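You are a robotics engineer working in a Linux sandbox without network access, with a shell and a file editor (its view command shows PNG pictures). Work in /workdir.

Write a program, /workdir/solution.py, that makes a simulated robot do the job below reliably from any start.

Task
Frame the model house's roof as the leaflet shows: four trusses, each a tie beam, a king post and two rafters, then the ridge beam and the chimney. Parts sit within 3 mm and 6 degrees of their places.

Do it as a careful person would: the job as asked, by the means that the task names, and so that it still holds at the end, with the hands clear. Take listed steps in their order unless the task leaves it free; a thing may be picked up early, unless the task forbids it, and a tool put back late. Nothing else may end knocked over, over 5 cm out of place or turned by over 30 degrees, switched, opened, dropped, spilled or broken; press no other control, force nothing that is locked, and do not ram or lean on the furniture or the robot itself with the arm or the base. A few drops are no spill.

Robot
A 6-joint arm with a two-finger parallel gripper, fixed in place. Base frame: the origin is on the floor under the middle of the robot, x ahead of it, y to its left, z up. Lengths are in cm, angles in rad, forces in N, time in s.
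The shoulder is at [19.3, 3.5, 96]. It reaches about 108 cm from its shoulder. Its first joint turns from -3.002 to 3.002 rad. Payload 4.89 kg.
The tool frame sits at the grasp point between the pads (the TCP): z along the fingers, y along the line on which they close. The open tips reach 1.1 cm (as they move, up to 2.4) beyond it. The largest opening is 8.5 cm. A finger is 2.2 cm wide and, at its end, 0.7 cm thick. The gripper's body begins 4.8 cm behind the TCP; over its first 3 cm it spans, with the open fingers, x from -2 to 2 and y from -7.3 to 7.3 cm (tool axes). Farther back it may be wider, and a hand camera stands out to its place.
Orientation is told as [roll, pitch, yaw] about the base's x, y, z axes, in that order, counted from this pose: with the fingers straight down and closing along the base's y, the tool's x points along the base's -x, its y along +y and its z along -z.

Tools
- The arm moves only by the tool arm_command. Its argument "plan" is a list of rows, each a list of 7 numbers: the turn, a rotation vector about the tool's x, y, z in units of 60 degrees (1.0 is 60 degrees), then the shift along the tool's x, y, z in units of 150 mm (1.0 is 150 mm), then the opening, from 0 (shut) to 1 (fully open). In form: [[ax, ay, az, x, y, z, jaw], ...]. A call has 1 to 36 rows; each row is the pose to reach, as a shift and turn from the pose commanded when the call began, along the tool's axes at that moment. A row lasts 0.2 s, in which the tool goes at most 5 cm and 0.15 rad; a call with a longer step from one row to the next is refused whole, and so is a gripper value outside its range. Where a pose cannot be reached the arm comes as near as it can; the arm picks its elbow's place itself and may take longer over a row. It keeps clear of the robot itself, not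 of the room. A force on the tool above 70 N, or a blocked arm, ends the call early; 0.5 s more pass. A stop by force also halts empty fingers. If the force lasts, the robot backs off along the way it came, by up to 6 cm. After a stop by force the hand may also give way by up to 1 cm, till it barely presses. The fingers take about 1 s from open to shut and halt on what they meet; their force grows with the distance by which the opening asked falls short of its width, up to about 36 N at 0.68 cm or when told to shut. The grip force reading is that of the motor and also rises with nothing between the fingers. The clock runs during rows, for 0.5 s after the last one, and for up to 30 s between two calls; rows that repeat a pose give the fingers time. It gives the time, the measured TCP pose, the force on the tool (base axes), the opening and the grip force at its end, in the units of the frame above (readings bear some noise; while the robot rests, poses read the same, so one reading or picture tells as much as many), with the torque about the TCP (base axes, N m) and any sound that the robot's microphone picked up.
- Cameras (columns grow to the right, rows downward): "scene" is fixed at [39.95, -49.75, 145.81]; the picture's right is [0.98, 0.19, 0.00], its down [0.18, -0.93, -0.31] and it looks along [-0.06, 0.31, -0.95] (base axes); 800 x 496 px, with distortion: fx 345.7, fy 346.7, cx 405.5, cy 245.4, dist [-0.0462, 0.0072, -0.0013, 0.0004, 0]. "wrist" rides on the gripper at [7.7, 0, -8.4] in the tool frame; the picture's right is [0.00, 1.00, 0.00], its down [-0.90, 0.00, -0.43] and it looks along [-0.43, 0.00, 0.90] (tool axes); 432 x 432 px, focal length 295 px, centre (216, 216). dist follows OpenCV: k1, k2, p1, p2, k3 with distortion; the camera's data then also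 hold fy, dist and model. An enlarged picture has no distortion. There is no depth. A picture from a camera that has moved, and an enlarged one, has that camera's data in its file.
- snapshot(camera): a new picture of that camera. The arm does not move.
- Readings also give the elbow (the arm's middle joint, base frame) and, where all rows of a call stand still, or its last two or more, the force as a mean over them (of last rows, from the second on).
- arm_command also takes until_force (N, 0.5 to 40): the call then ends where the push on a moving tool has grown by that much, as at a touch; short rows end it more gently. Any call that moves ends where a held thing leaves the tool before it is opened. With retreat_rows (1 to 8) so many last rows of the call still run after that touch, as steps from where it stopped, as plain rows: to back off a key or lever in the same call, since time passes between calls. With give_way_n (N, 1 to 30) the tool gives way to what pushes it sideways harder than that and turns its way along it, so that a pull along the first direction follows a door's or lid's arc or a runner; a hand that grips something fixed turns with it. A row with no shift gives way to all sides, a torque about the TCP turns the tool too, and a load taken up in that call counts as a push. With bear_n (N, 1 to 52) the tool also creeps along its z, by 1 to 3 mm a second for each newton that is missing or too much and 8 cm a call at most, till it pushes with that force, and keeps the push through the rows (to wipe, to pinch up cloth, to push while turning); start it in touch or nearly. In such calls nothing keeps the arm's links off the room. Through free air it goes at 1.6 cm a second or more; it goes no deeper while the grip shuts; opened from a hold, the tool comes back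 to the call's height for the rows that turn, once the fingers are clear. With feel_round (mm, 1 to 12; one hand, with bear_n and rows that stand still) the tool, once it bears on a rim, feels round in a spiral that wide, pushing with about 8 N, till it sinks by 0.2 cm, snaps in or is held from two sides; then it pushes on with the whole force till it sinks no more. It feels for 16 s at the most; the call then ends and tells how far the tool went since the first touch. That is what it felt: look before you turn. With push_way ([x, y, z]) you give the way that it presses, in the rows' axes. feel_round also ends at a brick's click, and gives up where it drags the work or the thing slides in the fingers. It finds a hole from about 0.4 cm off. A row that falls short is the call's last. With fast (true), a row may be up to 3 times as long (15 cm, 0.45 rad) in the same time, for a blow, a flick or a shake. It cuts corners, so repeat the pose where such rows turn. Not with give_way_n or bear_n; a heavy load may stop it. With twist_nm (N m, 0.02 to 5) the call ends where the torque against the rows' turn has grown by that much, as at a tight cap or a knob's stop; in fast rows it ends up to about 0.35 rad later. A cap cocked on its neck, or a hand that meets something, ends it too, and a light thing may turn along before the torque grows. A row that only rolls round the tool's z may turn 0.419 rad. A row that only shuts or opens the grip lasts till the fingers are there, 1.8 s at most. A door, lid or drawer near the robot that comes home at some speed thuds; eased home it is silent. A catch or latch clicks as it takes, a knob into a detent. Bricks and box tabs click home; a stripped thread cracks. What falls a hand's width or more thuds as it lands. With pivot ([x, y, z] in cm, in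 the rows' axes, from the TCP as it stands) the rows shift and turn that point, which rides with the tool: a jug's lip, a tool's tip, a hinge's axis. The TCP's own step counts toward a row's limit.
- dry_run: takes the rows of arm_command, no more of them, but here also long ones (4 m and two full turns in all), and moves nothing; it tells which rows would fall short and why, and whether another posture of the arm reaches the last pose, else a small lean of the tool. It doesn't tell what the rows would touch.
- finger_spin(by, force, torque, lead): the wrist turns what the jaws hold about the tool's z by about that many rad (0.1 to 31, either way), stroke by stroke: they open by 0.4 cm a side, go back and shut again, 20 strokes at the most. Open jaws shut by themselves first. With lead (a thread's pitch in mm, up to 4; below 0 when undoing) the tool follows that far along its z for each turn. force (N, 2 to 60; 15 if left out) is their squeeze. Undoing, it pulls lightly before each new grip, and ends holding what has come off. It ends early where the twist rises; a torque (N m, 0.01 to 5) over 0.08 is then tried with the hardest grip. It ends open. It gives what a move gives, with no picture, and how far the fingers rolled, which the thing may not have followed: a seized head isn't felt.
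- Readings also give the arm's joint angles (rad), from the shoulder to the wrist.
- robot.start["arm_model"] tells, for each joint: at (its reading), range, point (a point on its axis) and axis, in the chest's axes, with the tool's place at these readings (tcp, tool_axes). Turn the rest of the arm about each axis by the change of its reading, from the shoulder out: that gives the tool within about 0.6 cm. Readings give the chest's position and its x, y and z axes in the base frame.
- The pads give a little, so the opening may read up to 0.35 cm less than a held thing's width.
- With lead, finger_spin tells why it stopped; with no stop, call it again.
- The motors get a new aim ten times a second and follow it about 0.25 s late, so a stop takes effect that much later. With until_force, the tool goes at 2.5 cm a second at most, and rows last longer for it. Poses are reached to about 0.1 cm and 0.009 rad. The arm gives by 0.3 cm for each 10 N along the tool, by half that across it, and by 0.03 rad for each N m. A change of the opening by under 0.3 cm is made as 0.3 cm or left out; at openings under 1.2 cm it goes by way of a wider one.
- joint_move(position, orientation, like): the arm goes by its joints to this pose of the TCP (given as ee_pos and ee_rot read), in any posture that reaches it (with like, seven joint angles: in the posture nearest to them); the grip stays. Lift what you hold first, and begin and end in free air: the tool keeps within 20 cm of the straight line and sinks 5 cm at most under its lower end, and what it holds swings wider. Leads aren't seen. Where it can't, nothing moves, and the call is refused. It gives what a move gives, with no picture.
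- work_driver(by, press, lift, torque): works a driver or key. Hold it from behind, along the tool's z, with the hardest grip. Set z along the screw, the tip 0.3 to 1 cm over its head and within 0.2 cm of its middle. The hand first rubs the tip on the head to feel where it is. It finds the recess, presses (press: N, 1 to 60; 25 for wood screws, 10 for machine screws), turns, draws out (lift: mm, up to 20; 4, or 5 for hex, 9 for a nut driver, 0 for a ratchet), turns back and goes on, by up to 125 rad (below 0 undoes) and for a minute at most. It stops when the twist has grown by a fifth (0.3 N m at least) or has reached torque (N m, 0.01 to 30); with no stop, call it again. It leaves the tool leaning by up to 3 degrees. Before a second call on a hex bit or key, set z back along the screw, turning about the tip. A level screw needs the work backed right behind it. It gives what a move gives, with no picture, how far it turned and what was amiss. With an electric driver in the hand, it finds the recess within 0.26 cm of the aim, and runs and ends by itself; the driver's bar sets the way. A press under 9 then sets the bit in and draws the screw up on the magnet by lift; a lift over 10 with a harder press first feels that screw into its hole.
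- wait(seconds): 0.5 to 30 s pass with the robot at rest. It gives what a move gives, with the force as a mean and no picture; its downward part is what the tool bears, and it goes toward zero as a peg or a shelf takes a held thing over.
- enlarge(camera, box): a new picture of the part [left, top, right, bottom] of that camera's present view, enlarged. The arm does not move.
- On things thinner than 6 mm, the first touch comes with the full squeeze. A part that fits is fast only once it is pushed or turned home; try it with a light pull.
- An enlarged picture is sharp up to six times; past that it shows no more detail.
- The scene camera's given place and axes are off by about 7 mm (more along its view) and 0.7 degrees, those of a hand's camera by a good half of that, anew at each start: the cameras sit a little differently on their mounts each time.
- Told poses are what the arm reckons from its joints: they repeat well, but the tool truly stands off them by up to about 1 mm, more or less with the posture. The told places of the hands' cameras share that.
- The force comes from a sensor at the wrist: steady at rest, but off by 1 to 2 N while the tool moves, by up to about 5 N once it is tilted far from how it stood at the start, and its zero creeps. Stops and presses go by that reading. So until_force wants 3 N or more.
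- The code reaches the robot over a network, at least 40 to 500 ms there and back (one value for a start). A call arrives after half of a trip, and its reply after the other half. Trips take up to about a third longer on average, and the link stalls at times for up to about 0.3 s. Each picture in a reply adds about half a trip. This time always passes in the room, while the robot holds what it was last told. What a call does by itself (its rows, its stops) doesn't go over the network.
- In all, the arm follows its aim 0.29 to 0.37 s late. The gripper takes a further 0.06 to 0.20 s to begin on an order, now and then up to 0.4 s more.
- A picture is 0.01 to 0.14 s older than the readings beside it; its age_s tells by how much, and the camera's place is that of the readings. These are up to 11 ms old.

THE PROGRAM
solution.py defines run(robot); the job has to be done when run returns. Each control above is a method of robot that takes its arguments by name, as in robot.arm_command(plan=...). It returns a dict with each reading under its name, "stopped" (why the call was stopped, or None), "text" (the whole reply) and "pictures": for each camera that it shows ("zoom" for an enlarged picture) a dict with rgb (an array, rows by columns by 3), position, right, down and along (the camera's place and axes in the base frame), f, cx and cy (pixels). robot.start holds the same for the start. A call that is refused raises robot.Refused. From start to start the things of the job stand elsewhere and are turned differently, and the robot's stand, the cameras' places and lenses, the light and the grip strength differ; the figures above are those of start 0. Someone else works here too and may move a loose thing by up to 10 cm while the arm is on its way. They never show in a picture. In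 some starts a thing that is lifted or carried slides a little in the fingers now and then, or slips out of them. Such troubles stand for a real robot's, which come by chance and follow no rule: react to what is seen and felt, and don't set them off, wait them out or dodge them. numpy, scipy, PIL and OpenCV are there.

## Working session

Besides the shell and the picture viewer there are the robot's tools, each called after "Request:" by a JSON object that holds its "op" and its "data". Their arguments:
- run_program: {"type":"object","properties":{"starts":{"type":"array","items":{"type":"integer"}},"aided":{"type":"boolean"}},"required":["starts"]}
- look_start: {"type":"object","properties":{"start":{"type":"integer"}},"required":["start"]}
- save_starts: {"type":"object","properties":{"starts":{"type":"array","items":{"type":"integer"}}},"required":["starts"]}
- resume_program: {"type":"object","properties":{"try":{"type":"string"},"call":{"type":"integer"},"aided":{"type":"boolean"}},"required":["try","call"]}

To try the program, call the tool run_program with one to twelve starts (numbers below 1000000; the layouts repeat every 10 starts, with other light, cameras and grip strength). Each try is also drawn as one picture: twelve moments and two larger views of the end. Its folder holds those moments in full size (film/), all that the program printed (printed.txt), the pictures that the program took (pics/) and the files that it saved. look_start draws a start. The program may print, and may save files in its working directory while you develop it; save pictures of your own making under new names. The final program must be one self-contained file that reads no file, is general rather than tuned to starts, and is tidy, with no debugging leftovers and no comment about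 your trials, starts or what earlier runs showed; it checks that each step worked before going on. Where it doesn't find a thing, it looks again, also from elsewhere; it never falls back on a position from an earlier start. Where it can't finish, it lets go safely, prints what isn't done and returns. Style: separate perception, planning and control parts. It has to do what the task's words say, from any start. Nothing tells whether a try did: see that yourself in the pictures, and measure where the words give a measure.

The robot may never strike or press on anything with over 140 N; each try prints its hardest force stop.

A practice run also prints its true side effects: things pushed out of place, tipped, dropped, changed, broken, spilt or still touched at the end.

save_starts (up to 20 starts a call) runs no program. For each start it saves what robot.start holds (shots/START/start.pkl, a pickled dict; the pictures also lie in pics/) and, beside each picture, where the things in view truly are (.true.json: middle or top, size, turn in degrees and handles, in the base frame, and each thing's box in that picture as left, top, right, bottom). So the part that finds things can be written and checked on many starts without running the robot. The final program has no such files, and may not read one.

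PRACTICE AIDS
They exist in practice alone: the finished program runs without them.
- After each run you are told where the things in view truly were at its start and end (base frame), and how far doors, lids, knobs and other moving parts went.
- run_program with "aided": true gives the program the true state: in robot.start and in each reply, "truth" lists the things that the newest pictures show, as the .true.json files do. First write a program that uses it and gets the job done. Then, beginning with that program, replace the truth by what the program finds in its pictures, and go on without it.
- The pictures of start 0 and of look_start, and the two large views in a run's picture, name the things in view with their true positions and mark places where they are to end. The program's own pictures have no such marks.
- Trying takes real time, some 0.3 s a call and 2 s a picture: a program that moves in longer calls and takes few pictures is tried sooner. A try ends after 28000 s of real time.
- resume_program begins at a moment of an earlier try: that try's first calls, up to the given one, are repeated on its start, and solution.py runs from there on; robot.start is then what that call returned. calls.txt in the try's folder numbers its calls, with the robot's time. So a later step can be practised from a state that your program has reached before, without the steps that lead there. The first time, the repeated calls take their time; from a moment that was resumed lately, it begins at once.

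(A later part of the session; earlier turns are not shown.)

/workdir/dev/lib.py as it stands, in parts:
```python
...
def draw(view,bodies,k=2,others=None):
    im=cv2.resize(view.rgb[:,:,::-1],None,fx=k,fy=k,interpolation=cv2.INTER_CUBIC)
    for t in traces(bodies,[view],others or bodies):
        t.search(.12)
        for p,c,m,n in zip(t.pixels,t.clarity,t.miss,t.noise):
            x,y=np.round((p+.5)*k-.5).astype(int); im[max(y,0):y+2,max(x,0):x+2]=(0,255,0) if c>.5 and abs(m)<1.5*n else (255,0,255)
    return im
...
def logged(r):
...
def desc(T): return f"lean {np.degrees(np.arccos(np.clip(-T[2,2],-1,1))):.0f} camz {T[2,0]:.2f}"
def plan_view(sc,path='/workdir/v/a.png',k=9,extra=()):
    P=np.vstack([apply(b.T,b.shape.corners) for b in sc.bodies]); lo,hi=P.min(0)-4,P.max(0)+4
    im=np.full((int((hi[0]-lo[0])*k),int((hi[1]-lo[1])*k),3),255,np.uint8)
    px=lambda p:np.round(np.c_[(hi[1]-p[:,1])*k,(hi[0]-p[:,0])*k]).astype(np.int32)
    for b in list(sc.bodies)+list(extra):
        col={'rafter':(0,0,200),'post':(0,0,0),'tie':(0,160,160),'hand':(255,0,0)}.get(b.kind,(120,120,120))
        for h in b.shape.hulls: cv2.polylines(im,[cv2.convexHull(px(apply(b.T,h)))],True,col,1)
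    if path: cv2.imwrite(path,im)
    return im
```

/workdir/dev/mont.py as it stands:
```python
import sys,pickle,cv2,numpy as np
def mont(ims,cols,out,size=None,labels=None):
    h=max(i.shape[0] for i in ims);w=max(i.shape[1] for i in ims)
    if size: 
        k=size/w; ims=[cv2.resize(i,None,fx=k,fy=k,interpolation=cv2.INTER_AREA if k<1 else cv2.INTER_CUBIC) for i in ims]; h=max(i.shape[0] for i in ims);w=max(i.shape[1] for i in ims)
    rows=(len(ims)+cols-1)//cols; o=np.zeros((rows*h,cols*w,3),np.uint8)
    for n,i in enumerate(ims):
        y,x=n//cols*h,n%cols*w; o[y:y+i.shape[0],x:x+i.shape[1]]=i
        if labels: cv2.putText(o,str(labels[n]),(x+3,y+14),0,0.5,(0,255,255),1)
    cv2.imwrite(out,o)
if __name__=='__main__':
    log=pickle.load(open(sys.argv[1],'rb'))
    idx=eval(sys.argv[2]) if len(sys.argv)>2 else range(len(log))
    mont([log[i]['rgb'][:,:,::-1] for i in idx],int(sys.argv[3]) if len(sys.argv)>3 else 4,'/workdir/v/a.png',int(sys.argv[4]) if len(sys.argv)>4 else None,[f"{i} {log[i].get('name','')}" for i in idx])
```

Request:
{"op": "run_program", "data": {"starts": [80,81,82,83,84,85,86,87,88,89]}}

```text
start 80: the program ran to its end; ended at 1177 s after 583 calls; force stops 0; side effects: none; picture: runs/031_start80/film.png
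truly, at the start (base frame, cm): model house middle [63.5, -10.0, 77.8], turned -90.0 degrees; rafter middle [73.6, 8.1, 75.2], turned 121.0 degrees; rafter middle [48.6, 12.3, 74.7], turned 59.0 degrees; rafter middle [63.4, 14.6, 77.2], turned 90.0 degrees; rafter middle [80.7, -12.9, 74.7], turned 27.0 degrees; rafter middle [45.3, 15.9, 74.7], turned -91.0 degrees; rafter middle [64.6, 31.2, 77.2], turned -49.0 degrees; rafter middle [48.9, 29.4, 75.3], turned 145.0 degrees; rafter middle [81.0, 37.6, 74.7], turned -26.0 degrees; tie beam middle [60.3, -35.3, 74.7], turned -3.0 degrees; king post middle [53.9, -51.4, 79.5], turned -100.0 degrees; tie beam middle [46.0, -35.7, 74.7], turned -88.0 degrees; king post middle [58.6, -52.2, 79.5], turned -100.0 degrees; tie beam middle [82.0, -42.0, 74.7], turned -85.0 degrees; king post middle [63.2, -53.1, 79.5], turned -100.0 degrees; tie beam middle [66.1, -42.4, 74.7], turned 3.0 degrees
truly, at the end (base frame, cm): model house middle [63.5, -10.0, 77.8], turned -90.0 degrees; rafter middle [54.5, -6.1, 83.2], turned 90.0 degrees; rafter middle [60.6, -17.3, 83.2], turned -90.0 degrees; rafter middle [60.5, -6.1, 83.2], turned 90.0 degrees; rafter middle [54.5, -17.3, 83.2], turned -90.0 degrees; rafter middle [66.6, -17.4, 83.2], turned -90.0 degrees; rafter middle [66.5, -6.1, 83.2], turned 90.0 degrees; rafter middle [72.5, -6.1, 83.2], turned 90.0 degrees; rafter middle [72.6, -17.4, 83.2], turned -90.0 degrees; tie beam middle [54.5, -11.7, 79.9], turned -90.0 degrees; king post middle [54.5, -11.7, 84.3], turned 90.0 degrees; tie beam middle [60.5, -11.7, 79.9], turned 90.0 degrees; king post middle [60.5, -11.7, 84.3], turned 90.0 degrees; tie beam middle [72.5, -11.8, 79.9], turned -90.0 degrees; king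 post middle [66.5, -11.7, 84.3], turned -90.0 degrees; tie beam middle [66.5, -11.8, 79.9], turned 90.0 degrees
[122] Trying again: the fingers did not close on a tie.
[583] The roof is framed.

start 81: the program ran to its end; ended at 2044 s after 709 calls; force stops 0; side effects: none; picture: runs/031_start81/film.png
truly, at the start (base frame, cm): model house middle [62.2, 46.6, 77.8], turned 140.0 degrees; rafter middle [30.4, 48.5, 75.2], turned -95.0 degrees; rafter middle [40.7, 43.4, 74.7], turned -45.0 degrees; rafter middle [41.5, 64.6, 75.3], turned 103.0 degrees; rafter middle [15.6, 53.7, 74.7], turned -22.0 degrees; rafter middle [15.9, 79.0, 74.7], turned -70.0 degrees; rafter middle [19.9, 61.2, 75.3], turned -6.0 degrees; rafter middle [32.5, 82.2, 74.7], turned -112.0 degrees; rafter middle [37.8, 73.3, 75.1], turned 87.0 degrees; tie beam middle [69.1, 29.7, 74.7], turned 43.0 degrees; king post middle [81.3, 13.6, 79.5], turned -42.0 degrees; tie beam middle [68.7, 22.3, 74.7], turned 52.0 degrees; king post middle [84.5, 17.0, 79.5], turned -42.0 degrees; tie beam middle [73.8, 18.2, 74.7], turned 59.0 degrees; king post middle [87.7, 20.5, 79.5], turned -42.0 degrees; tie beam middle [90.4, 8.0, 74.7], turned 63.0 degrees
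truly, at the end (base frame, cm): model house middle [62.2, 46.6, 77.8], turned 140.0 degrees; rafter middle [59.3, 37.3, 83.2], turned -40.0 degrees; rafter middle [50.7, 44.6, 83.2], turned 140.0 degrees; rafter middle [58.5, 53.7, 83.2], turned 139.0 degrees; rafter middle [71.0, 51.0, 83.2], turned -40.0 degrees; rafter middle [67.1, 46.4, 83.2], turned -40.0 degrees; rafter middle [54.6, 49.1, 83.2], turned 140.0 degrees; rafter middle [63.2, 41.8, 83.2], turned -40.0 degrees; rafter middle [62.4, 58.3, 83.2], turned 140.0 degrees; tie beam middle [66.7, 54.6, 79.9], turned -40.0 degrees; king post middle [55.0, 40.9, 84.3], turned -41.0 degrees; tie beam middle [62.8, 50.1, 79.9], turned -40.0 degrees; king post middle [58.9, 45.4, 84.3], turned -40.0 degrees; tie beam middle [58.9, 45.5, 79.9], turned -40.0 degrees; king post middle [66.7, 54.7, 84.3], turned -40.0 degrees; tie beam middle [55.0, 40.9, 79.9], turned -40.0 degrees
[709] The roof is framed.

start 82: the program ran to its end; ended at 1931 s after 828 calls; force stops 0; side effects: none; picture: runs/031_start82/film.png
truly, at the start (base frame, cm): model house middle [46.4, 45.7, 77.8], turned 46.0 degrees; rafter middle [12.6, 59.6, 75.3], turned -141.0 degrees; rafter middle [42.9, 67.0, 74.7], turned -125.0 degrees; rafter middle [26.0, 51.2, 74.7], turned 74.0 degrees; rafter middle [34.4, 68.9, 74.7], turned 62.0 degrees; rafter middle [2.8, 62.8, 74.7], turned 142.0 degrees; rafter middle [10.8, 72.1, 77.2], turned -45.0 degrees; rafter middle [14.1, 75.5, 77.2], turned -45.0 degrees; rafter middle [20.2, 85.1, 75.0], turned 41.0 degrees; tie beam middle [53.4, 32.9, 74.7], turned 45.0 degrees; king post middle [59.6, 5.8, 79.5], turned -49.0 degrees; tie beam middle [69.1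, 49.5, 74.7], turned 119.0 degrees; king post middle [63.1, 8.9, 79.5], turned -49.0 degrees; tie beam middle [56.6, 28.6, 74.7], turned -132.0 degrees; king post middle [66.7, 12.0, 79.5], turned -49.0 degrees; tie beam middle [58.7, 17.9, 74.7], turned 43.0 degrees
truly, at the end (base frame, cm): model house middle [46.4, 45.7, 77.8], turned 46.0 degrees; rafter middle [50.2, 36.7, 83.2], turned -133.0 degrees; rafter middle [49.3, 53.1, 83.2], turned 46.0 degrees; rafter middle [37.2, 49.2, 83.2], turned -133.0 degrees; rafter middle [45.0, 57.3, 83.2], turned 46.0 degrees; rafter middle [58.0, 44.8, 83.2], turned 46.0 degrees; rafter middle [41.5, 45.0, 83.2], turned -134.0 degrees; rafter middle [45.9, 40.8, 83.2], turned -134.0 degrees; rafter middle [53.7, 48.9, 83.2], turned 46.0 degrees; tie beam middle [54.1, 40.8, 79.9], turned -134.0 degrees; king post middle [41.1, 53.3, 84.3], turned -134.0 degrees; tie beam middle [45.4, 49.0, 79.9], turned -134.0 degrees; king post middle [45.4, 49.0, 84.3], turned -134.0 degrees; tie beam middle [49.8, 44.9, 79.9], turned -134.0 degrees; king post middle [49.8, 44.9, 84.3], turned -134.0 degrees; tie beam middle [41.1, 53.2, 79.9], turned -134.0 degrees
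[542] Trying again: the rafter does not go into its place.
[782] Trying again: the fingers met something on their way to a ridge.
[828] The roof is framed.

start 83: the program ran to its end; ended at 1799 s after 739 calls; force stops 0; side effects: none; picture: runs/031_start83/film.png
truly, at the start (base frame, cm): model house middle [46.0, 56.9, 77.8], turned -42.0 degrees; rafter middle [57.7, 67.4, 74.7], turned 106.0 degrees; rafter middle [26.3, 68.8, 77.2], turned 127.0 degrees; rafter middle [38.7, 81.8, 75.0], turned -7.0 degrees; rafter middle [31.4, 74.7, 75.8], turned 81.0 degrees; rafter middle [14.9, 89.9, 74.7], turned -161.0 degrees; rafter middle [19.4, 62.0, 74.7], turned 134.0 degrees; rafter middle [12.9, 61.5, 74.7], turned 123.0 degrees; rafter middle [31.3, 96.8, 75.1], turned 98.0 degrees; tie beam middle [56.2, 41.7, 74.7], turned 46.0 degrees; king post middle [77.8, 22.5, 79.5], turned -27.0 degrees; tie beam middle [64.6, 39.9, 74.7], turned 31.0 degrees; king post middle [79.9, 26.7, 79.5], turned -27.0 degrees; tie beam middle [59.6, 22.1, 74.7], turned 144.0 degrees; king post middle [82.1, 30.9, 79.5], turned -27.0 degrees; tie beam middle [76.3, 40.8, 74.7], turned 37.0 degrees
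truly, at the end (base frame, cm): model house middle [46.0, 56.9, 77.8], turned -42.0 degrees; rafter middle [53.5, 54.2, 83.2], turned -42.0 degrees; rafter middle [41.2, 57.3, 83.2], turned 138.0 degrees; rafter middle [45.5, 45.3, 83.2], turned -42.0 degrees; rafter middle [37.2, 52.9, 83.2], turned 138.0 degrees; rafter middle [49.5, 49.8, 83.2], turned -43.0 degrees; rafter middle [49.2, 66.2, 83.2], turned 138.0 degrees; rafter middle [45.2, 61.8, 83.2], turned 138.0 degrees; rafter middle [57.6, 58.6, 83.2], turned -42.0 degrees; tie beam middle [41.3, 49.1, 79.9], turned -42.0 degrees; king post middle [53.4, 62.4, 84.3], turned 138.0 degrees; tie beam middle [45.3, 53.5, 79.9], turned 138.0 degrees; king post middle [49.4, 58.0, 84.3], turned 138.0 degrees; tie beam middle [53.4, 62.4, 79.9], turned -42.0 degrees; king post middle [45.3, 53.6, 84.3], turned 138.0 degrees; tie beam middle [49.4, 58.0, 79.9], turned -42.0 degrees
[505] Trying again: a part slipped out of the fingers.
[590] Trying again: a part slipped out of the fingers.
[689] Trying again: a part slipped out of the fingers.
[739] The roof is framed.

start 84: the program ran to its end; ended at 1695 s after 801 calls; force stops 0; side effects: none; picture: runs/031_start84/film.png
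truly, at the start (base frame, cm): model house middle [55.5, 48.5, 77.8], turned -45.0 degrees; rafter middle [23.7, 55.9, 74.7], turned 132.0 degrees; rafter middle [35.1, 45.8, 74.7], turned 121.0 degrees; rafter middle [31.9, 61.4, 75.8], turned 5.0 degrees; rafter middle [62.3, 68.9, 74.7], turned -24.0 degrees; rafter middle [13.2, 74.8, 74.7], turned 22.0 degrees; rafter middle [43.8, 82.1, 74.7], turned -168.0 degrees; rafter middle [27.9, 71.9, 75.3], turned -51.0 degrees; rafter middle [54.2, 81.7, 74.7], turned 42.0 degrees; tie beam middle [62.1, 29.2, 74.7], turned 41.0 degrees; king post middle [78.6, 13.0, 79.5], turned -47.0 degrees; tie beam middle [74.7, 31.3, 74.7], turned -126.0 degrees; king post middle [82.0, 16.2, 79.5], turned -47.0 degrees; tie beam middle [84.1, 46.3, 74.7], turned 132.0 degrees; king post middle [85.5, 19.4, 79.5], turned -47.0 degrees; tie beam middle [79.4, 24.9, 74.7], turned 37.0 degrees
truly, at the end (base frame, cm): model house middle [55.5, 48.5, 77.8], turned -45.0 degrees; rafter middle [59.1, 57.7, 83.2], turned 135.0 degrees; rafter middle [54.9, 53.4, 83.2], turned 135.0 degrees; rafter middle [46.4, 45.0, 83.2], turned 135.0 degrees; rafter middle [54.3, 37.0, 83.2], turned -45.0 degrees; rafter middle [58.5, 41.2, 83.2], turned -45.0 degrees; rafter middle [67.0, 49.7, 83.2], turned -45.0 degrees; rafter middle [50.6, 49.2, 83.2], turned 135.0 degrees; rafter middle [62.7, 45.4, 83.2], turned -45.0 degrees; tie beam middle [50.3, 41.0, 79.9], turned 135.0 degrees; king post middle [63.0, 53.7, 84.3], turned -45.0 degrees; tie beam middle [54.6, 45.2, 79.9], turned 135.0 degrees; king post middle [54.6, 45.2, 84.3], turned -46.0 degrees; tie beam middle [58.8, 49.4, 79.9], turned -45.0 degrees; king post middle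 [50.4, 41.0, 84.3], turned -45.0 degrees; tie beam middle [63.1, 53.7, 79.9], turned 135.0 degrees
[553] Trying again: the rafter does not go into its place.
[607] Trying again: the holder may have moved.
[801] The roof is framed.

start 85: the program ran to its end; ended at 2000 s after 857 calls; force stops 0; side effects: none; picture: runs/031_start85/film.png
truly, at the start (base frame, cm): model house middle [59.7, 44.2, 77.8], turned -46.0 degrees; rafter middle [19.0, 57.6, 74.7], turned 121.0 degrees; rafter middle [44.3, 80.2, 74.7], turned 10.0 degrees; rafter middle [48.7, 58.6, 74.7], turned 14.0 degrees; rafter middle [57.9, 69.3, 74.7], turned 44.0 degrees; rafter middle [39.8, 80.0, 75.1], turned -174.0 degrees; rafter middle [17.5, 56.1, 74.7], turned 117.0 degrees; rafter middle [22.8, 78.8, 74.7], turned -10.0 degrees; rafter middle [50.8, 75.5, 74.7], turned 92.0 degrees; tie beam middle [62.1, 19.1, 74.7], turned 140.0 degrees; king post middle [81.9, 18.8, 79.5], turned -61.0 degrees; tie beam middle [75.9, 32.0, 74.7], turned 65.0 degrees; king post middle [86.0, 21.1, 79.5], turned -61.0 degrees; tie beam middle [77.6, 22.9, 74.7], turned 45.0 degrees; king post middle [90.1, 23.4, 79.5], turned -61.0 degrees; tie beam middle [101.3, 18.0, 74.7], turned -143.0 degrees
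truly, at the end (base frame, cm): model house middle [59.7, 44.2, 77.8], turned -46.0 degrees; rafter middle [67.0, 41.0, 83.2], turned -47.0 degrees; rafter middle [62.5, 36.8, 83.2], turned -46.0 degrees; rafter middle [59.2, 49.1, 83.2], turned 134.0 degrees; rafter middle [50.5, 40.9, 83.2], turned 134.0 degrees; rafter middle [63.5, 53.2, 83.2], turned 133.0 degrees; rafter middle [71.3, 45.1, 83.2], turned -46.0 degrees; rafter middle [54.8, 45.0, 83.2], turned 133.0 degrees; rafter middle [58.2, 32.7, 83.2], turned -47.0 degrees; tie beam middle [58.7, 40.9, 79.9], turned -47.0 degrees; king post middle [54.4, 36.8, 84.3], turned -47.0 degrees; tie beam middle [54.4, 36.8, 79.9], turned -46.0 degrees; king post middle [58.7, 40.9, 84.3], turned -47.0 degrees; tie beam middle [63.1, 45.1, 79.9], turned 134.0 degrees; king post middle [63.1, 45.1, 84.3], turned -47.0 degrees; tie beam middle [67.4, 49.1, 79.9], turned -46.0 degrees
[114] Trying again: the fingers met something on their way to a tie.
[296] Trying again: a rafter lies otherwise than thought.
[540] Trying again: the rafter does not go into its place.
[594] Trying again: the rafter does not go into its place.
[835] Trying again: a chimney is not where it was.
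[857] The roof is framed.

start 86: the program ran to its end; ended at 1649 s after 731 calls; force stops 0; side effects: none; picture: runs/031_start86/film.png
truly, at the start (base frame, cm): model house middle [52.2, 43.9, 77.8], turned -42.0 degrees; rafter middle [24.4, 48.9, 74.7], turned -49.0 degrees; rafter middle [35.6, 52.8, 75.0], turned 38.0 degrees; rafter middle [56.5, 61.8, 74.7], turned 83.0 degrees; rafter middle [27.6, 57.8, 75.3], turned -164.0 degrees; rafter middle [11.6, 63.0, 74.7], turned -143.0 degrees; rafter middle [21.3, 69.9, 77.2], turned -48.0 degrees; rafter middle [19.4, 80.3, 74.7], turned -165.0 degrees; rafter middle [22.8, 71.9, 75.3], turned 0.0 degrees; tie beam middle [61.4, 26.8, 74.7], turned -144.0 degrees; king post middle [76.0, 0.8, 79.5], turned -25.0 degrees; tie beam middle [64.8, 20.2, 74.7], turned 49.0 degrees; king post middle [78.0, 5.1, 79.5], turned -25.0 degrees; tie beam middle [73.7, 20.0, 74.7], turned -126.0 degrees; king post middle [80.0, 9.4, 79.5], turned -25.0 degrees; tie beam middle [81.3, 40.8, 74.7], turned -62.0 degrees
truly, at the end (base frame, cm): model house middle [52.2, 43.9, 77.8], turned -42.0 degrees; rafter middle [55.3, 53.2, 83.2], turned 138.0 degrees; rafter middle [59.6, 41.2, 83.2], turned -43.0 degrees; rafter middle [63.7, 45.6, 83.2], turned -42.0 degrees; rafter middle [43.3, 39.8, 83.2], turned 138.0 degrees; rafter middle [55.6, 36.7, 83.2], turned -42.0 degrees; rafter middle [47.3, 44.2, 83.2], turned 138.0 degrees; rafter middle [51.6, 32.2, 83.2], turned -42.0 degrees; rafter middle [51.3, 48.7, 83.2], turned 138.0 degrees; tie beam middle [47.5, 36.0, 79.9], turned 138.0 degrees; king post middle [59.5, 49.4, 84.3], turned 137.0 degrees; tie beam middle [51.5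, 40.4, 79.9], turned 138.0 degrees; king post middle [55.5, 45.0, 84.3], turned -42.0 degrees; tie beam middle [59.5, 49.4, 79.9], turned -42.0 degrees; king post middle [51.5, 40.5, 84.3], turned 138.0 degrees; tie beam middle [55.5, 44.9, 79.9], turned -42.0 degrees
[619] Trying again: the rafter does not go into its place.
[731] The roof is framed.

start 87: the program ran to its end; ended at 1654 s after 760 calls; force stops 0; side effects: none; picture: runs/031_start87/film.png
truly, at the start (base frame, cm): model house middle [38.8, 49.6, 77.8], turned -43.0 degrees; rafter middle [38.9, 76.5, 74.7], turned -123.0 degrees; rafter middle [19.8, 64.6, 75.3], turned -73.0 degrees; rafter middle [23.0, 64.3, 77.2], turned 138.0 degrees; rafter middle [51.3, 64.1, 74.7], turned 35.0 degrees; rafter middle [21.6, 92.8, 74.7], turned -119.0 degrees; rafter middle [-3.0, 80.2, 74.7], turned 25.0 degrees; rafter middle [-0.9, 61.3, 74.7], turned -23.0 degrees; rafter middle [13.0, 79.4, 75.8], turned 37.0 degrees; tie beam middle [55.5, 30.6, 74.7], turned 74.0 degrees; king post middle [61.1, 13.3, 79.5], turned -53.0 degrees; tie beam middle [48.5, 14.6, 74.7], turned -35.0 degrees; king post middle [64.9, 16.1, 79.5], turned -53.0 degrees; tie beam middle [63.8, 49.3, 74.7], turned -46.0 degrees; king post middle [68.6, 19.0, 79.5], turned -53.0 degrees; tie beam middle [64.2, 25.2, 74.7], turned 43.0 degrees
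truly, at the end (base frame, cm): model house middle [38.8, 49.6, 77.8], turned -43.0 degrees; rafter middle [46.3, 46.7, 83.2], turned -44.0 degrees; rafter middle [38.0, 37.9, 83.2], turned -43.0 degrees; rafter middle [29.9, 45.7, 83.2], turned 137.0 degrees; rafter middle [34.0, 50.1, 83.2], turned 137.0 degrees; rafter middle [42.2, 58.8, 83.2], turned 137.0 degrees; rafter middle [42.1, 42.3, 83.2], turned -43.0 degrees; rafter middle [38.1, 54.5, 83.2], turned 137.0 degrees; rafter middle [50.4, 51.1, 83.2], turned -43.0 degrees; tie beam middle [38.0, 46.2, 79.9], turned 137.0 degrees; king post middle [38.0, 46.2, 84.3], turned 136.0 degrees; tie beam middle [46.3, 54.9, 79.9], turned 137.0 degrees; king post middle [33.9, 41.8, 84.3], turned 137.0 degrees; tie beam middle [34.0, 41.8, 79.9], turned -43.0 degrees; king post middle [42.2, 50.6, 84.3], turned 136.0 degrees; tie beam middle [42.2, 50.6, 79.9], turned 137.0 degrees
[196] Trying again: a part slipped out of the fingers.
[385] Trying again: a part slipped out of the fingers.
[402] Trying again: a part slipped out of the fingers.
[550] Trying again: a part slipped out of the fingers.
[681] Trying again: a part slipped out of the fingers.
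[760] The roof is framed.

start 88: the program ran to its end; ended at 1534 s after 679 calls; force stops 0; side effects: none; picture: runs/031_start88/film.png
truly, at the start (base frame, cm): model house middle [57.3, -15.2, 77.8], turned -90.0 degrees; rafter middle [57.4, 7.1, 75.3], turned 164.0 degrees; rafter middle [44.3, 11.9, 74.7], turned -101.0 degrees; rafter middle [77.5, -11.2, 74.7], turned 17.0 degrees; rafter middle [90.6, 18.3, 74.7], turned -91.0 degrees; rafter middle [43.9, 25.0, 75.1], turned -121.0 degrees; rafter middle [59.7, 21.7, 75.3], turned -86.0 degrees; rafter middle [39.4, 11.8, 74.7], turned -89.0 degrees; rafter middle [75.6, 24.2, 74.7], turned -142.0 degrees; tie beam middle [56.6, -32.0, 74.7], turned 6.0 degrees; king post middle [50.9, -61.6, 79.5], turned -83.0 degrees; tie beam middle [77.9, -46.5, 74.7], turned -100.0 degrees; king post middle [55.6, -61.0, 79.5], turned -83.0 degrees; tie beam middle [41.1, -53.8, 74.7], turned 101.0 degrees; king post middle [60.2, -60.4, 79.5], turned -83.0 degrees; tie beam middle [62.1, -46.5, 74.7], turned 3.0 degrees
truly, at the end (base frame, cm): model house middle [57.3, -15.3, 77.8], turned -90.0 degrees; rafter middle [48.3, -22.6, 83.2], turned -90.0 degrees; rafter middle [54.4, -11.3, 83.2], turned 90.0 degrees; rafter middle [66.2, -22.7, 83.2], turned -91.0 degrees; rafter middle [60.3, -22.6, 83.2], turned -91.0 degrees; rafter middle [54.3, -22.6, 83.2], turned -90.0 degrees; rafter middle [48.4, -11.3, 83.2], turned 89.0 degrees; rafter middle [60.4, -11.4, 83.2], turned 90.0 degrees; rafter middle [66.4, -11.4, 83.2], turned 90.0 degrees; tie beam middle [48.3, -17.0, 79.9], turned 90.0 degrees; king post middle [66.4, -17.1, 84.3], turned -90.0 degrees; tie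 beam middle [60.3, -17.0, 79.9], turned 90.0 degrees; king post middle [60.4, -17.0, 84.3], turned -90.0 degrees; tie beam middle [66.3, -17.1, 79.9], turned 90.0 degrees; king post middle [54.3, -16.9, 84.3], turned -90.0 degrees; tie beam middle [54.3, -16.9, 79.9], turned -90.0 degrees
[679] The roof is framed.

start 89: the program ran to its end; ended at 1694 s after 702 calls; force stops 0; side effects: none; picture: runs/031_start89/film.png
truly, at the start (base frame, cm): model house middle [52.3, 56.3, 77.8], turned -40.0 degrees; rafter middle [15.0, 67.0, 74.7], turned 59.0 degrees; rafter middle [30.0, 88.9, 75.3], turned -42.0 degrees; rafter middle [59.0, 80.2, 74.7], turned -46.0 degrees; rafter middle [48.6, 90.9, 74.7], turned 87.0 degrees; rafter middle [26.7, 94.4, 75.3], turned -171.0 degrees; rafter middle [18.6, 86.1, 77.2], turned -44.0 degrees; rafter middle [21.9, 89.5, 77.2], turned -44.0 degrees; rafter middle [14.0, 91.2, 75.1], turned -149.0 degrees; tie beam middle [65.7, 43.3, 74.7], turned 44.0 degrees; king post middle [77.3, 24.1, 79.5], turned -70.0 degrees; tie beam middle [67.2, 40.3, 74.7], turned 45.0 degrees; king post middle [81.7, 25.7, 79.5], turned -70.0 degrees; tie beam middle [69.9, 37.5, 74.7], turned 43.0 degrees; king post middle [86.1, 27.3, 79.5], turned -70.0 degrees; tie beam middle [69.8, 27.5, 74.7], turned 46.0 degrees
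truly, at the end (base frame, cm): model house middle [52.3, 56.3, 77.8], turned -40.0 degrees; rafter middle [51.3, 61.2, 83.2], turned 140.0 degrees; rafter middle [55.2, 65.7, 83.2], turned 140.0 degrees; rafter middle [59.9, 53.9, 83.2], turned -40.0 degrees; rafter middle [63.7, 58.4, 83.2], turned -41.0 degrees; rafter middle [52.1, 44.7, 83.2], turned -40.0 degrees; rafter middle [43.5, 52.0, 83.2], turned 140.0 degrees; rafter middle [47.4, 56.5, 83.2], turned 140.0 degrees; rafter middle [56.0, 49.3, 83.2], turned -41.0 degrees; tie beam middle [47.8, 48.4, 79.9], turned 140.0 degrees; king post middle [47.8, 48.4, 84.3], turned -40.0 degrees; tie beam middle [51.7, 52.9, 79.9], turned -40.0 degrees; king post middle [51.7, 52.9, 84.3], turned 140.0 degrees; tie beam middle [55.6, 57.5, 79.9], turned -40.0 degrees; king post middle [55.6, 57.5, 84.3], turned 140.0 degrees; tie beam middle [59.4, 62.1, 79.9], turned 140.0 degrees
[111] Trying again: a part slipped out of the fingers.
[702] The roof is framed.
```

```bash
cd /workdir && ls runs/031_start80 | grep -v "^ck" ; ls runs/031_start80/film; cat dev/lg; for s in 82 84 85 86; do echo == $s; grep -n "!!!" runs/031_start$s/log.txt; done; dev/lg 031_start82 495 560 200
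```

```text
calls.txt
film
film.png
log.pkl
log.txt
pics
printed.txt
solution.py
00_0s.png
01_41s.png
02_96s.png
03_146s.png
04_212s.png
05_300s.png
06_372s.png
07_517s.png
08_710s.png
09_926s.png
10_1028s.png
11_1177s.png
#!/bin/bash
# dev/lg RUN_startS from to
awk -F'[][ ]' -v a=$2 -v b=$3 '$2>=a && $2<=b' /workdir/runs/$1/log.txt | grep -v checkpoint | sed -e 's/  */ /g' -e 's/\[ /[/g' -e 's/ \]/]/g' -e 's/ t=[0-9]*//' | cut -c1-${4:-170}
== 82
360:[542 t=1228] !!! Trying again: the rafter does not go into its place.
534:[782 t=1834] !!! Trying again: the fingers met something on their way to a ridge.
568:[828 t=1931] !!! The roof is framed.
== 84
349:[553 t=1145] !!! Trying again: the rafter does not go into its place.
380:[607 t=1248] !!! Trying again: the holder may have moved.
520:[801 t=1695] !!! The roof is framed.
== 85
60:[114 t=256] !!! Trying again: the fingers met something on their way to a tie.
192:[296 t=690] !!! Trying again: a rafter lies otherwise than thought.
390:[540 t=1296] !!! Trying again: the rafter does not go into its place.
420:[594 t=1372] !!! Trying again: the rafter does not go into its place.
601:[835 t=1960] !!! Trying again: a chimney is not where it was.
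619:[857 t=2000] !!! The roof is framed.
== 86
416:[619 t=1392] !!! Trying again: the rafter does not go into its place.
493:[731 t=1648] !!! The roof is framed.
[496] sight pic 159 load 0.97 slid [-0.01 0.01] 0.0 house 0.87 [-0. -0.02] off [-0.01 0.01 3.29] [-0.1 -0.1 0.3]
[498] sight pic 160 load 0.97 slid [-0.01 0.01] -0.0 house 0.90 [0.01 -0.01] off [-0.06 0.04 2.51] [0.3 0. -0.2]
[500] press True twist 0.09 dF [0.7 -0.1 1.6] short [0.05 -0.08 0.39]
[502] press True twist 0.01 dF [-0.6 0.1 0.6] short [-0.02 0.05 0.39]
[504] press True twist 0.11 dF [-0.3 0.3 0.7] short [-0. -0.02 0.42]
[506] sight pic 161 load 0.98 slid [-0.01 0.01] 0.0 house 0.92 [-0.03 0.02] off [-0.13 -0.03 3.29] [-0.3 0.4 0.3]
[508] sight pic 162 load 0.98 slid [-0. 0.01] -0.0 house 0.90 [0.01 -0.03] off [0.04 0.09 2.47] [0.3 -0. -0.4]
[510] press True twist 0.02 dF [0.1 0.6 0.8] short [-0.04 0.06 0.39]
[512] press True twist 0.03 dF [0.5 0.1 1.5] short [-0.02 -0.09 0.35]
[514] press True twist 0.04 dF [-0.2 0.6 1.5] short [-0. 0.01 0.4]
[516] press True twist 0.04 dF [0. -0.3 1.3] short [0.01 0.05 0.39]
[518] sight pic 163 load 0.98 slid [-0.01 0.01] 0.0 house 0.91 [0.01 0.04] off [0.04 0.25 3.31] [0.2 -0.2 -0.]
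[520] sight pic 164 load 0.99 slid [-0. 0.01] 0.0 house 0.92 [0.01 -0.01] off [-0.06 0.04 2.46] [0.2 0.3 0.]
[522] press True twist 0.09 dF [0.2 0.3 -0.3] short [0.01 -0.1 0.37]
[524] press True twist 0.06 dF [-0.8 0.2 1.7] short [-0.01 0.04 0.37]
[526] press True twist 0.02 dF [1. 0.6 1.2] short [-0.07 -0.03 0.37]
[528] press True twist 0.11 dF [0.4 -0.2 1.] short [0. -0.01 0.37]
[530] sight pic 165 load 0.99 slid [-0. 0.01] 0.0 house 0.91 [0.01 -0.] off [0.05 0.19 3.28] [0.1 0. 0.1]
[532] sight pic 166 load 0.99 slid [-0. 0.01] 0.0 house 0.91 [-0.01 -0.01] off [0.01 0.08 2.5] [0.2 0. 0.1]
[534] press True twist 0.12 dF [0.7 0.3 1.] short [-0.02 0.03 0.37]
[536] press True twist 0.04 dF [-0.1 0.6 0.2] short [0. -0.02 0.37]
[538] press True twist 0.03 dF [0.1 -0.2 0.6] short [0. -0.06 0.38]
[540] press True twist 0.01 dF [0.5 0.6 0.5] short [-0.02 0.01 0.35]
[542] sight pic 167 load 0.99 slid [-0.01 0.01] 0.0 house 0.90 [0.01 0.03] off [0.02 0.61 3.25] [0.1 -0.1 0.4]
[542] !!! Trying again: the rafter does not go into its place.
[542] route rafter [37.2 37.2 83.1] 20.2 [(1.6, 0.0, 'house', 'lean 74 camz 0.96'), (1.4, 3.0, 'holder', 'lean 15 camz 0.26'), (1.4, 3.0, 'house', 'lean 30 camz 0.50')] 3.1s
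[542] PUT house
[544] sight pic 168 load 0.99 slid [0. 0.] 0.1 house 0.89 [-0. 0.05] off [-0.03 0.09 14.97] [-0.1 -0. -0.2]
[547] sight pic 169 load 1.00 slid [-0.01 0.01] -0.0 house 0.91 [-0. -0.08] off [0. 0.01 2.56] [-0.1 -0. 0.1]
[548] press True twist 0.14 dF [0.3 1. 0.5] short [-0.01 -0.04 0.36]
[550] sight pic 170 load 1.00 slid [-0. 0.01] 0.0 house 0.89 [-0.02 0.01] off [0.07 -0.01 3.34] [-0.1 -0. 0.1]
[552] sight pic 171 load 1.00 slid [-0. 0.01] -0.0 house 0.92 [0.02 -0.] off [-0.05 -0.07 2.49] [-0.1 -0. 0.1]
[554] press True twist 0.14 dF [-0.1 -0.2 0.3] short [-0.03 0.01 0.35]
[556] press True twist 0.04 dF [-0.7 -0.2 -0.4] short [-0.01 0.02 -0.01]
[557] press True twist 0.08 dF [0.6 0.6 0.8] short [-0.01 -0. 0.13]
[558] sight pic 172 load 1.00 slid [-0. 0.01] 0.0 house 0.90 [-0.01 -0.] off [0.1 0.02 -0.1] [-0.1 -0.1 -0.3]
[559] grip 3.2 gap 3.24 0.0 F [3.2, 1.3, 0.1]
```

```bash
cd /workdir && dev/lg 031_start82 470 495 220; echo; dev/lg 031_start84 485 512 220;  echo; dev/lg 031_start84 545 610 200 | grep -v "press True"
```

```text
[471] grip 0 gap 1.36 30.6 F [-0.2, 0.2, 1.0]
[472] PUT None
[475] sight pic 153 load 0.94 slid [-0.06 0.04] -0.2 off [0.01 -0.05 3.] [-0.4 0. 0.3]
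[478] press True twist 0.03 dF [0.2 0.3 -0.4] short [0.03 0.01 0.12]
[479] sight pic 154 load 0.92 slid [0.01 -0.02] 0.1 off [0.04 -0. -0.05] [0.1 -0. -0.2]
[480] grip 2.95 gap 2.92 0.0 F [0.0, 0.5, 0.3]
[482] follow pic 155 rafter True 0.92 False [63.4 29.05 74.61][90.7 0.5 -108.6] moved [-0.03 -0.04 0.01][0.8 0.1 -0.5]
[482] route rafter [63.4 29.1 74.6] 22.0 [(1.6, 2.4, 'house', 'lean 75 camz 0.97'), (1.4, 3.0, 'holder', 'lean 15 camz 0.26'), (1.4, 2.2, 'house', 'lean 30 camz 0.50')] 5.5s
[482] route rafter [42.9 67. 74.7] inf [] 5.0s
[482] route rafter [34.4 68.9 74.7] 25.4 [(1.6, 3.2, 'house', 'lean 75 camz -0.97'), (1.4, 3.0, 'holder', 'lean 15 camz 0.26'), (1.4, 2.2, 'house', 'lean 30 camz 0.50')] 7.3s
[482] route rafter [63.4 29.1 74.6] 22.0 [(1.6, 2.4, 'house', 'lean 75 camz 0.97'), (1.4, 3.0, 'holder', 'lean 15 camz 0.26'), (1.4, 2.2, 'house', 'lean 30 camz 0.50')] 9.5s
[482] route rafter [42.9 67. 74.7] 21.8 [(1.35, 2.95, None, 'lean 0 camz -0.00'), (1.6, 2.4, 'holder', 'lean 60 camz 0.87'), (1.4, 3.0, None, 'lean 19 camz -0.33'), (1.4, 3.0, 'house', 'lean 30 camz 0.50')] 16.7s
[482] route rafter [34.4 68.9 74.7] 22.1 [(1.35, 2.95, None, 'lean 0 camz -0.00'), (1.6, 2.4, 'holder', 'lean 60 camz 0.87'), (1.4, 3.0, None, 'lean 19 camz -0.33'), (1.4, 3.0, 'house', 'lean 30 camz 0.50')] 14.1s
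[482] TAKE rafter [63.4 29.05 74.61][90.7 0.5 -108.6] tip [3.8 0. -1.8] lean 16 camz -0.27
[484] follow pic 156 rafter True 0.92 False [63.39 29.12 74.67][90.5 0.7 -108.5] moved [-0.06 0.06 0.02][-0.1 0.1 -0.2]
[486] grip 0 gap 1.6 30.5 F [-0.7, 0.6, 0.6]
[487] PUT house
[489] tell_apart 15 -> 15 load 
[489] sight pic 157 load 0.96 slid [-0.09 -0.02] 0.7 house 0.87 [-0.01 0.05] off [0. -0.08 14.87] [0.8 0.2 0.2]
[492] sight pic 158 load 0.97 slid [-0.01 0.01] -0.0 house 0.91 [-0.03 -0.11] off [0.02 0.05 2.49] [-0.1 -0.1 0.7]
[494] press True twist 0.07 dF [0.1 0.7 1.5] short [-0.02 0.01 0.44]

[487] sight pic 150 load 0.94 slid [0.01 0.06] -0.1 off [-0.04 0.01 2.88] [0.2 0.2 -0.2]
[490] press False twist 0.06 dF [-0.1 -0.1 3.2] short [0.01 0.01 0.15]
[491] sight pic 151 load 0.92 slid [-0. -0.01] 0.1 off [-0. 0.02 -0.04] [0.1 -0.1 0.2]
[492] grip 2.95 gap 2.91 0.0 F [0.8, -0.1, 0.3]
[494] follow pic 152 rafter True 0.90 False [75.14 31.75 74.73][89.9 -0.1 -108.3] moved [-0.04 0.03 0.04][-0.3 0.1 0.1]
[494] route rafter [75.1 31.8 74.7] 14.7 [(1.6, 2.4, 'holder', 'lean 60 camz 0.87'), (1.4, 3.0, 'house', 'lean 60 camz 0.87')] 0.6s
[494] TAKE rafter [75.14 31.75 74.73][89.9 -0.1 -108.3] tip [3.8 0. -1.8] lean 30 camz -0.50
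[496] follow pic 153 rafter True 0.92 False [75.16 31.79 74.69][89.8 0.2 -108.3] moved [-0.05 -0.04 -0.01][-0.1 -0.1 -0.3]
[498] grip 0 gap 1.61 41.2 F [0.8, -0.1, -0.7]
[499] PUT holder
[502] sight pic 154 load 0.89 slid [0.08 -0.16] 0.4 holder 0.94 [0.08 -0.01] off [0.19 0.01 5.25] [0.6 -0. -0.4]
[505] sight pic 155 load 0.85 slid [-0.01 0.01] -0.0 holder 0.99 [0.01 -0.03] off [-0.01 -0.01 2.51] [0. 0. 0.2]
[506] press True twist 0.05 dF [0.7 0.4 0.8] short [-0.02 -0.01 0.47]
[508] sight pic 156 load 0.82 slid [-0.01 0.01] -0.0 holder 0.96 [-0.02 0.01] off [-0.01 0.05 3.25] [0. 0. 0.2]
[510] sight pic 157 load 0.83 slid [-0.01 0.01] -0.0 holder 0.98 [0.03 -0.] off [0.02 -0.02 2.43] [-0. 0. 0.2]
[511] press True twist 0.06 dF [0.3 0.3 0.2] short [-0.08 -0.02 0.41]

[553] sight pic 164 load 0.85 slid [-0.01 0.01] -0.0 holder 0.95 [-0.02 -0.] off [-0.05 0.66 3.21] [-0. 0.1 0.1]
[553] !!! Trying again: the rafter does not go into its place.
[553] route rafter [42.5 79.7 82.] 11.7 [(1.6, 0.0, 'holder', 'lean 60 camz 0.86'), (1.4, 3.0, 'holder', 'lean 0 camz 0.00'), (1.4, 3.0, 'house', 'lean 60 camz 0.87')] 0.8s
[553] PUT holder
[557] sight pic 165 load 1.00 slid [-0. 0.01] 0.1 holder 0.86 [-0.06 0.07] off [-0.07 0.13 5.03] [0.1 0.1 -0.]
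[560] sight pic 166 load 1.00 slid [-0.01 0.01] 0.0 holder 0.96 [-0.01 -0.03] off [-0.01 -0.03 2.49] [0.1 0.1 -0.2]
[563] sight pic 167 load 1.00 slid [-0. 0.] 0.0 holder 0.96 [-0.01 0.03] off [-0.04 -0.03 3.25] [0.1 0.1 -0.2]
[565] sight pic 168 load 1.00 slid [-0. 0.01] -0.1 holder 0.99 [0. -0.04] off [-0. 0.05 2.5] [0. -0. -0.2]
[572] sight pic 169 load 1.00 slid [-0. 0.] -0.0 holder 1.00 [-0.01 0.] off [0.03 -0.1 3.24] [-0.3 -0. -0.1]
[574] sight pic 170 load 1.00 slid [-0. 0.] -0.0 holder 0.99 [-0.01 0.03] off [-0.02 0.1 2.49] [0.2 -0.2 -0.1]
[584] sight pic 171 load 1.00 slid [-0. 0.] -0.0 holder 0.93 [-0.02 -0.02] off [-0.3 -0.02 3.29] [0.3 0.3 -0.2]
[586] sight pic 172 load 1.00 slid [-0. 0.] -0.0 holder 0.99 [-0. 0.01] off [0.07 0.08 2.48] [0.2 -0.2 -0.2]
[589] press False twist 0.02 dF [-0.7 -0.9 2.9] short [-0.03 0.03 0.12]
[590] sight pic 173 load 1.00 slid [-0. 0.] -0.0 holder 0.99 [-0.03 0.06] off [0.13 0.14 -0.08] [-0.2 0. -0.2]
[591] grip 3.2 gap 3.25 0.1 F [-0.5, -1.2, -0.6]
[593] follow pic 174 rafter True 0.93 False [42.11 76.27 78.7][-25.4 -88.4 -109.3] moved [-0. -0.04 -0.14][0.2 -0.2 0.7]
[593] route rafter [42.1 76.3 78.7] 11.3 [(1.4, 3.0, 'holder', 'lean 0 camz -0.00'), (1.4, 3.0, 'house', 'lean 60 camz 0.87')] 0.5s
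[593] TAKE rafter [42.11 76.27 78.7][-25.4 -88.4 -109.3] tip [-0.3 0. -0.] lean 2 camz 0.03
[597] follow pic 175 rafter True 0.93 False [42.11 76.28 78.69][-13.4 -88.3 -121.3] moved [-0.01 -0.01 0.][-0.1 0.2 -0.3]
[599] grip 0 gap 1.4 41.0 F [0.8, -0.3, 0.0]
[600] PUT holder
[607] examine pic 178 holder True 0.95 True [43.38 77.89 73.99][-0. -0. 135.2] moved [0.04 -0.03 0.][-0. -0. -0.]
[607] !!! Trying again: the holder may have moved.
[607] route rafter [33.2 79.7 83.3] 7.3 [(1.4, 0.0, 'holder', 'lean 1 camz -0.01'), (1.4, 3.0, 'house', 'lean 60 camz 0.87')] 0.3s
[607] PUT holder
[610] sight pic 179 load 0.85 slid [-0.01 0.02] 0.2 holder 0.81 [-0. 0.03] off [-0.03 0.02 4.93] [0.2 -0.1 0.1]
```

```bash
cd /workdir && dev/lg 031_start85 470 500 220 ; dev/lg 031_start85 538 612 160 | grep -v "press True"; echo; dev/lg 031_start86 550 580 220; dev/lg 031_start86 615 640 160
```

```text
[470] sight pic 147 load 0.95 slid [-0.01 0.01] 0.1 house 0.93 [-0.03 0.] off [0.02 -0.04 0.02] [0.1 -0.2 -0.1]
[471] grip 3.0 gap 3.0 0.0 F [-0.2, 0.6, -1.5]
[473] follow pic 148 rafter True 0.95 False [63.54 53.24 83.13][-0.3 0.3 133.3] moved [-0.02 -0. -0.05][-0.3 0.1 -0.]
[473] ENTER rafter 4 on the chimney's side True [-0.03 0.04 -0.03][-0.4 0.3 -0.1]
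[479] ROOF house 0.81 [-0.06 0.01] [0.82, 0.82, 0.84, 0.69, 0.79, 0.71, 0.73, 0.73, 0.81, 0.84, 0.81, 0.89]
[479] route rafter [50.8 75.6 74.7] 13.9 [(1.6, 2.4, 'holder', 'lean 60 camz 0.87'), (1.35, 2.15, 'house', 'lean 67 camz 0.38')] 1.5s
[479] TAKE rafter [50.78 75.6 74.72][90. -0. 91.7] tip [-3.8 0. 1.8] lean 30 camz -0.50
[482] follow pic 152 rafter True 0.94 True [50.76 75.73 74.72][90. -0. 91.6] moved [0.13 -0. -0.01][-0. -0.1 0.]
[484] grip 0 gap 1.63 40.9 F [-1.2, 1.0, -1.3]
[485] PUT holder
[488] sight pic 153 load 0.99 slid [-0.04 -0.] -0.2 holder 0.90 [-0.19 -0.] off [-0.01 0.2 4.97] [-0.2 -0.1 -0.]
[491] sight pic 154 load 0.94 slid [0. 0.] -0.1 holder 0.99 [0.02 -0.02] off [-0.06 -0.05 2.49] [-0.2 -0.2 -0.]
[493] press True twist 0.01 dF [-0.5 0.1 0.6] short [0.05 0.03 0.41]
[495] sight pic 155 load 0.95 slid [0. 0.] -0.1 holder 0.90 [-0.02 0.02] off [0.03 0.03 3.27] [-0.2 -0.2 -0.]
[497] sight pic 156 load 0.95 slid [-0. -0.] -0.0 holder 0.96 [0.01 -0.01] off [-0.05 -0. 2.5] [0.1 0.3 -0.1]
[498] press True twist 0.01 dF [0.2 0.2 0.6] short [-0.04 -0.02 0.38]
[500] press True twist 0.04 dF [0. 0.1 0.7] short [-0. -0.06 0.44]
[540] sight pic 163 load 0.99 slid [-0. 0.] 0.0 holder 1.00 [-0. 0.] off [-0.68 -0.08 3.24] [-0.5 0.1 0.3]
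[540] !!! Trying again: the rafter does not go into its place.
[540] route rafter [45.3 73.4 82.1] 14.3 [(1.6, 0.0, 'holder', 'lean 60 camz 0.87'), (1.35, 2.15, 'house', 'lean 67 camz 0.38')] 2.2s
[540] PUT holder
[542] sight pic 164 load 1.00 slid [0. -0.] -0.0 holder 0.97 [-0. 0.01] off [0.11 0.03 5.01] [-0.1 -0.2 -0.3]
[545] sight pic 165 load 0.91 slid [0. -0.] 0.0 holder 0.95 [0.01 0.] off [0.01 0.04 2.55] [0.2 0.3 -0.4]
[548] sight pic 166 load 0.96 slid [0. 0.] -0.0 holder 0.99 [-0.02 0.02] off [0.06 -0.04 3.28] [-0. -0.1 -0.2]
[550] sight pic 167 load 0.95 slid [-0. -0.] -0.0 holder 0.99 [0. -0.02] off [-0.07 0. 2.51] [-0.1 -0.1 0.3]
[558] sight pic 168 load 0.99 slid [-0. 0.] -0.0 holder 0.92 [0.02 0.01] off [0.03 -0.12 3.27] [-0. -0.2 0.2]
[560] sight pic 169 load 0.90 slid [-0. -0.] 0.0 holder 1.00 [-0.01 0.] off [0.03 0.03 2.5] [-0. -0.2 -0.4]
[570] sight pic 170 load 0.99 slid [-0. 0.] 0.0 holder 1.00 [-0.02 -0.03] off [-0.27 0.04 3.3] [0.1 -0.1 -0.2]
[572] sight pic 171 load 0.94 slid [0. 0.] -0.0 holder 0.99 [0.01 -0.01] off [-0.04 0.02 2.53] [0.1 -0.1 0.3]
[582] sight pic 172 load 1.00 slid [-0. -0.] 0.0 holder 0.99 [-0.01 -0.02] off [-0.26 0.07 3.32] [0.1 0. 0.3]
[584] sight pic 173 load 0.90 slid [0. -0.] 0.0 holder 0.98 [0.01 -0.] off [-0.05 -0.01 2.48] [0.1 0. -0.3]
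[594] sight pic 174 load 1.00 slid [-0. 0.] 0.0 holder 0.99 [0.01 -0.] off [-0.62 -0.06 3.3] [0.1 0.2 -0.2]
[594] !!! Trying again: the rafter does not go into its place.
[594] route rafter [45.4 73.3 82.1] 17.6 [(1.6, 0.0, 'house', 'lean 60 camz 0.87'), (1.6, 3.2, 'holder', 'lean 0 camz 0.00'), (1.35, 2.15, 'house', 'lean 67 cam
[594] PUT house
[597] sight pic 175 load 0.90 slid [-0. 0.] -0.0 house 0.93 [0.05 -0.02] off [-0.06 0.08 15.03] [0. -0.2 0.2]
[600] sight pic 176 load 0.90 slid [-0. -0.] -0.0 house 0.95 [0. 0.04] off [0.04 0.04 2.58] [0. -0.1 0.1]
[604] sight pic 177 load 0.97 slid [-0. -0.] 0.0 house 0.94 [0. -0.05] off [0.01 0.08 3.32] [0. -0.1 0.1]
[606] sight pic 178 load 0.88 slid [0. 0.] -0.0 house 0.94 [0.02 0.02] off [-0.06 0. 2.51] [0.1 -0. 0.]

[550] PUT None
[553] sight pic 172 load 0.90 slid [-0.04 0.05] -0.7 off [0.01 0.05 2.9] [0.1 -0.6 -0.2]
[556] press False twist 0.01 dF [0.3 -0.2 3.] short [-0.05 0.01 0.12]
[557] sight pic 173 load 0.87 slid [0. -0.02] 0.0 off [-0.05 -0.02 -0.07] [0. -0.1 -0.3]
[558] grip 2.95 gap 2.91 0.1 F [-0.2, 1.0, 0.0]
[560] follow pic 174 rafter True 0.92 False [67.65 21.51 74.65][90.3 0.8 -63.5] moved [-0.03 -0.02 0.04][0.2 0.1 -0.9]
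[560] route rafter [67.6 21.5 74.7] 19.6 [(1.35, 2.15, 'house', 'lean 54 camz -0.60'), (1.4, 3.0, 'house', 'lean 75 camz 0.97')] 3.0s
[560] TAKE rafter [67.65 21.51 74.65][90.3 0.8 -63.5] tip [-1.2 0.3 0.7] lean 45 camz 0.71
[562] follow pic 175 rafter True 0.92 False [67.66 21.51 74.61][89.9 0. -63.5] moved [0. -0.04 -0.01][-0.4 0. 0.7]
[564] grip 0 gap 1.35 35.4 F [-0.8, 0.3, 0.1]
[565] PUT house
[567] sight pic 176 load 0.76 slid [-0.35 0.1] 8.6 house 0.78 [0.09 0.13] off [-0.11 0.38 15.07] [-7.3 0.5 -4.7]
[570] sight pic 177 load 0.84 slid [0.04 -0.] 0.1 house 0.80 [0. 0.02] off [0.03 -0.06 2.41] [-0.1 0.3 -0.]
[572] press True twist 0.01 dF [0.9 0.4 0.9] short [0.03 -0.03 0.5]
[574] sight pic 178 load 0.91 slid [-0.05 0.] -0.0 house 0.79 [-0.01 0.01] off [0.03 0.05 3.28] [0.3 0. -0.1]
[576] sight pic 179 load 0.84 slid [0.06 -0.] 0.1 house 0.83 [0.02 -0.02] off [0.01 0. 2.45] [-0.5 -0.1 -0.1]
[577] press True twist 0.01 dF [-0.5 0.4 1.6] short [-0.02 0. 0.48]
[579] press True twist 0.10 dF [-0.5 0.1 1.3] short [-0.02 0.03 0.5]
[615] press True twist 0.06 dF [-0.4 -0.3 1.] short [-0.03 -0.04 0.51]
[617] press True twist 0.01 dF [-0.3 0.7 1.] short [0.02 -0.05 0.57]
[619] sight pic 186 load 0.90 slid [-0.01 0.] 0.0 house 0.79 [0.01 -0.] off [0.02 -0.57 3.26] [-0.2 -0.1 0.2]
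[619] !!! Trying again: the rafter does not go into its place.
[619] route rafter [42.7 51.8 83.3] inf [] 0.1s
[619] route rafter [42.7 51.8 83.3] 16.1 [(1.35, 0.0, None, 'lean 36 camz 0.59'), (1.6, 2.4, 'holder', 'lean 60 camz 0.87'), (1.4, 3.0, 'house', 'lean 75 camz 0
[619] PUT None
[622] sight pic 187 load 0.82 slid [0.19 0.11] -5.1 off [-0.14 -0.16 3.09] [4.1 -2.7 0.2]
[625] press False twist 0.16 dF [0.5 0. 3.7] short [-0.04 0.01 0.17]
[626] sight pic 188 load 0.83 slid [0.01 0.] -0.2 off [-0.04 -0.04 -0.02] [-0.1 -0.1 0.2]
[627] grip 2.95 gap 2.91 0.0 F [-1.2, 1.1, 0.1]
[629] follow pic 189 rafter True 0.92 False [67.79 21.49 74.64][89.5 -1.1 -18.2] moved [0.07 -0.04 -0.04][-0.6 0.5 0.7]
[629] route rafter [67.8 21.5 74.6] 15.0 [(1.6, 2.4, 'holder', 'lean 60 camz 0.87'), (1.4, 3.0, 'house', 'lean 75 camz 0.97')] 0.3s
[629] TAKE rafter [67.79 21.49 74.64][89.5 -1.1 -18.2] tip [3.8 0. -1.8] lean 29 camz -0.48
[631] follow pic 190 rafter True 0.81 False [67.71 21.54 74.68][90.3 0.2 -18.3] moved [-0.09 0.05 -0.03][0.8 -0.1 -1.3]
[633] grip 0 gap 1.59 35.4 F [-0.3, 0.2, 0.4]
[634] PUT holder
[638] sight pic 191 load 0.95 slid [-0.18 0.16] 0.1 holder 0.97 [0.04 -0.02] off [0. 0.02 4.81] [0. 0.2 -0.1]
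```

```bash
cd /workdir/dev && export OMP_NUM_THREADS=1 OPENBLAS_NUM_THREADS=1 && cat rv.py; python3 - <<'E'
from lib import *
ims=[]
for r,i in (('031_start85',154),('031_start84',157),('031_start84',172),('031_start82',160),('031_start82',171),('031_start86',177)):
    d,V=logged(r); v,B,R=V(i)
    im=draw(v,[b for b in B if b.kind in('holder','house')]+R,k=1 if 0 else 2,others=B)
    cv2.putText(im,f'{r} {i}',(5,20),0,.7,(0,255,255),2); ims.append(cv2.resize(im,(640,640),interpolation=cv2.INTER_AREA))
cv2.imwrite('/workdir/v/a.png',np.vstack([np.hstack(ims[:3]),np.hstack(ims[3:])]))
E
```

```text
exec(open('/workdir/dev/lib.py').read())
d,V=logged(sys.argv[1]); ims=[];lab=[]
for i in eval(sys.argv[2]):
    v,B,R=V(i)
    k=float(sys.argv[4]) if len(sys.argv)>4 else 1.3
    ims.append(draw(v,B+R,k,B) if len(sys.argv)<6 else cv2.resize(v.rgb[:,:,::-1],None,fx=k,fy=k)); lab.append(f"{i} {d['log'][i]['name']}")
mont(ims,int(sys.argv[3]) if len(sys.argv)>3 else 3,'/workdir/v/a.png',None,lab)
```

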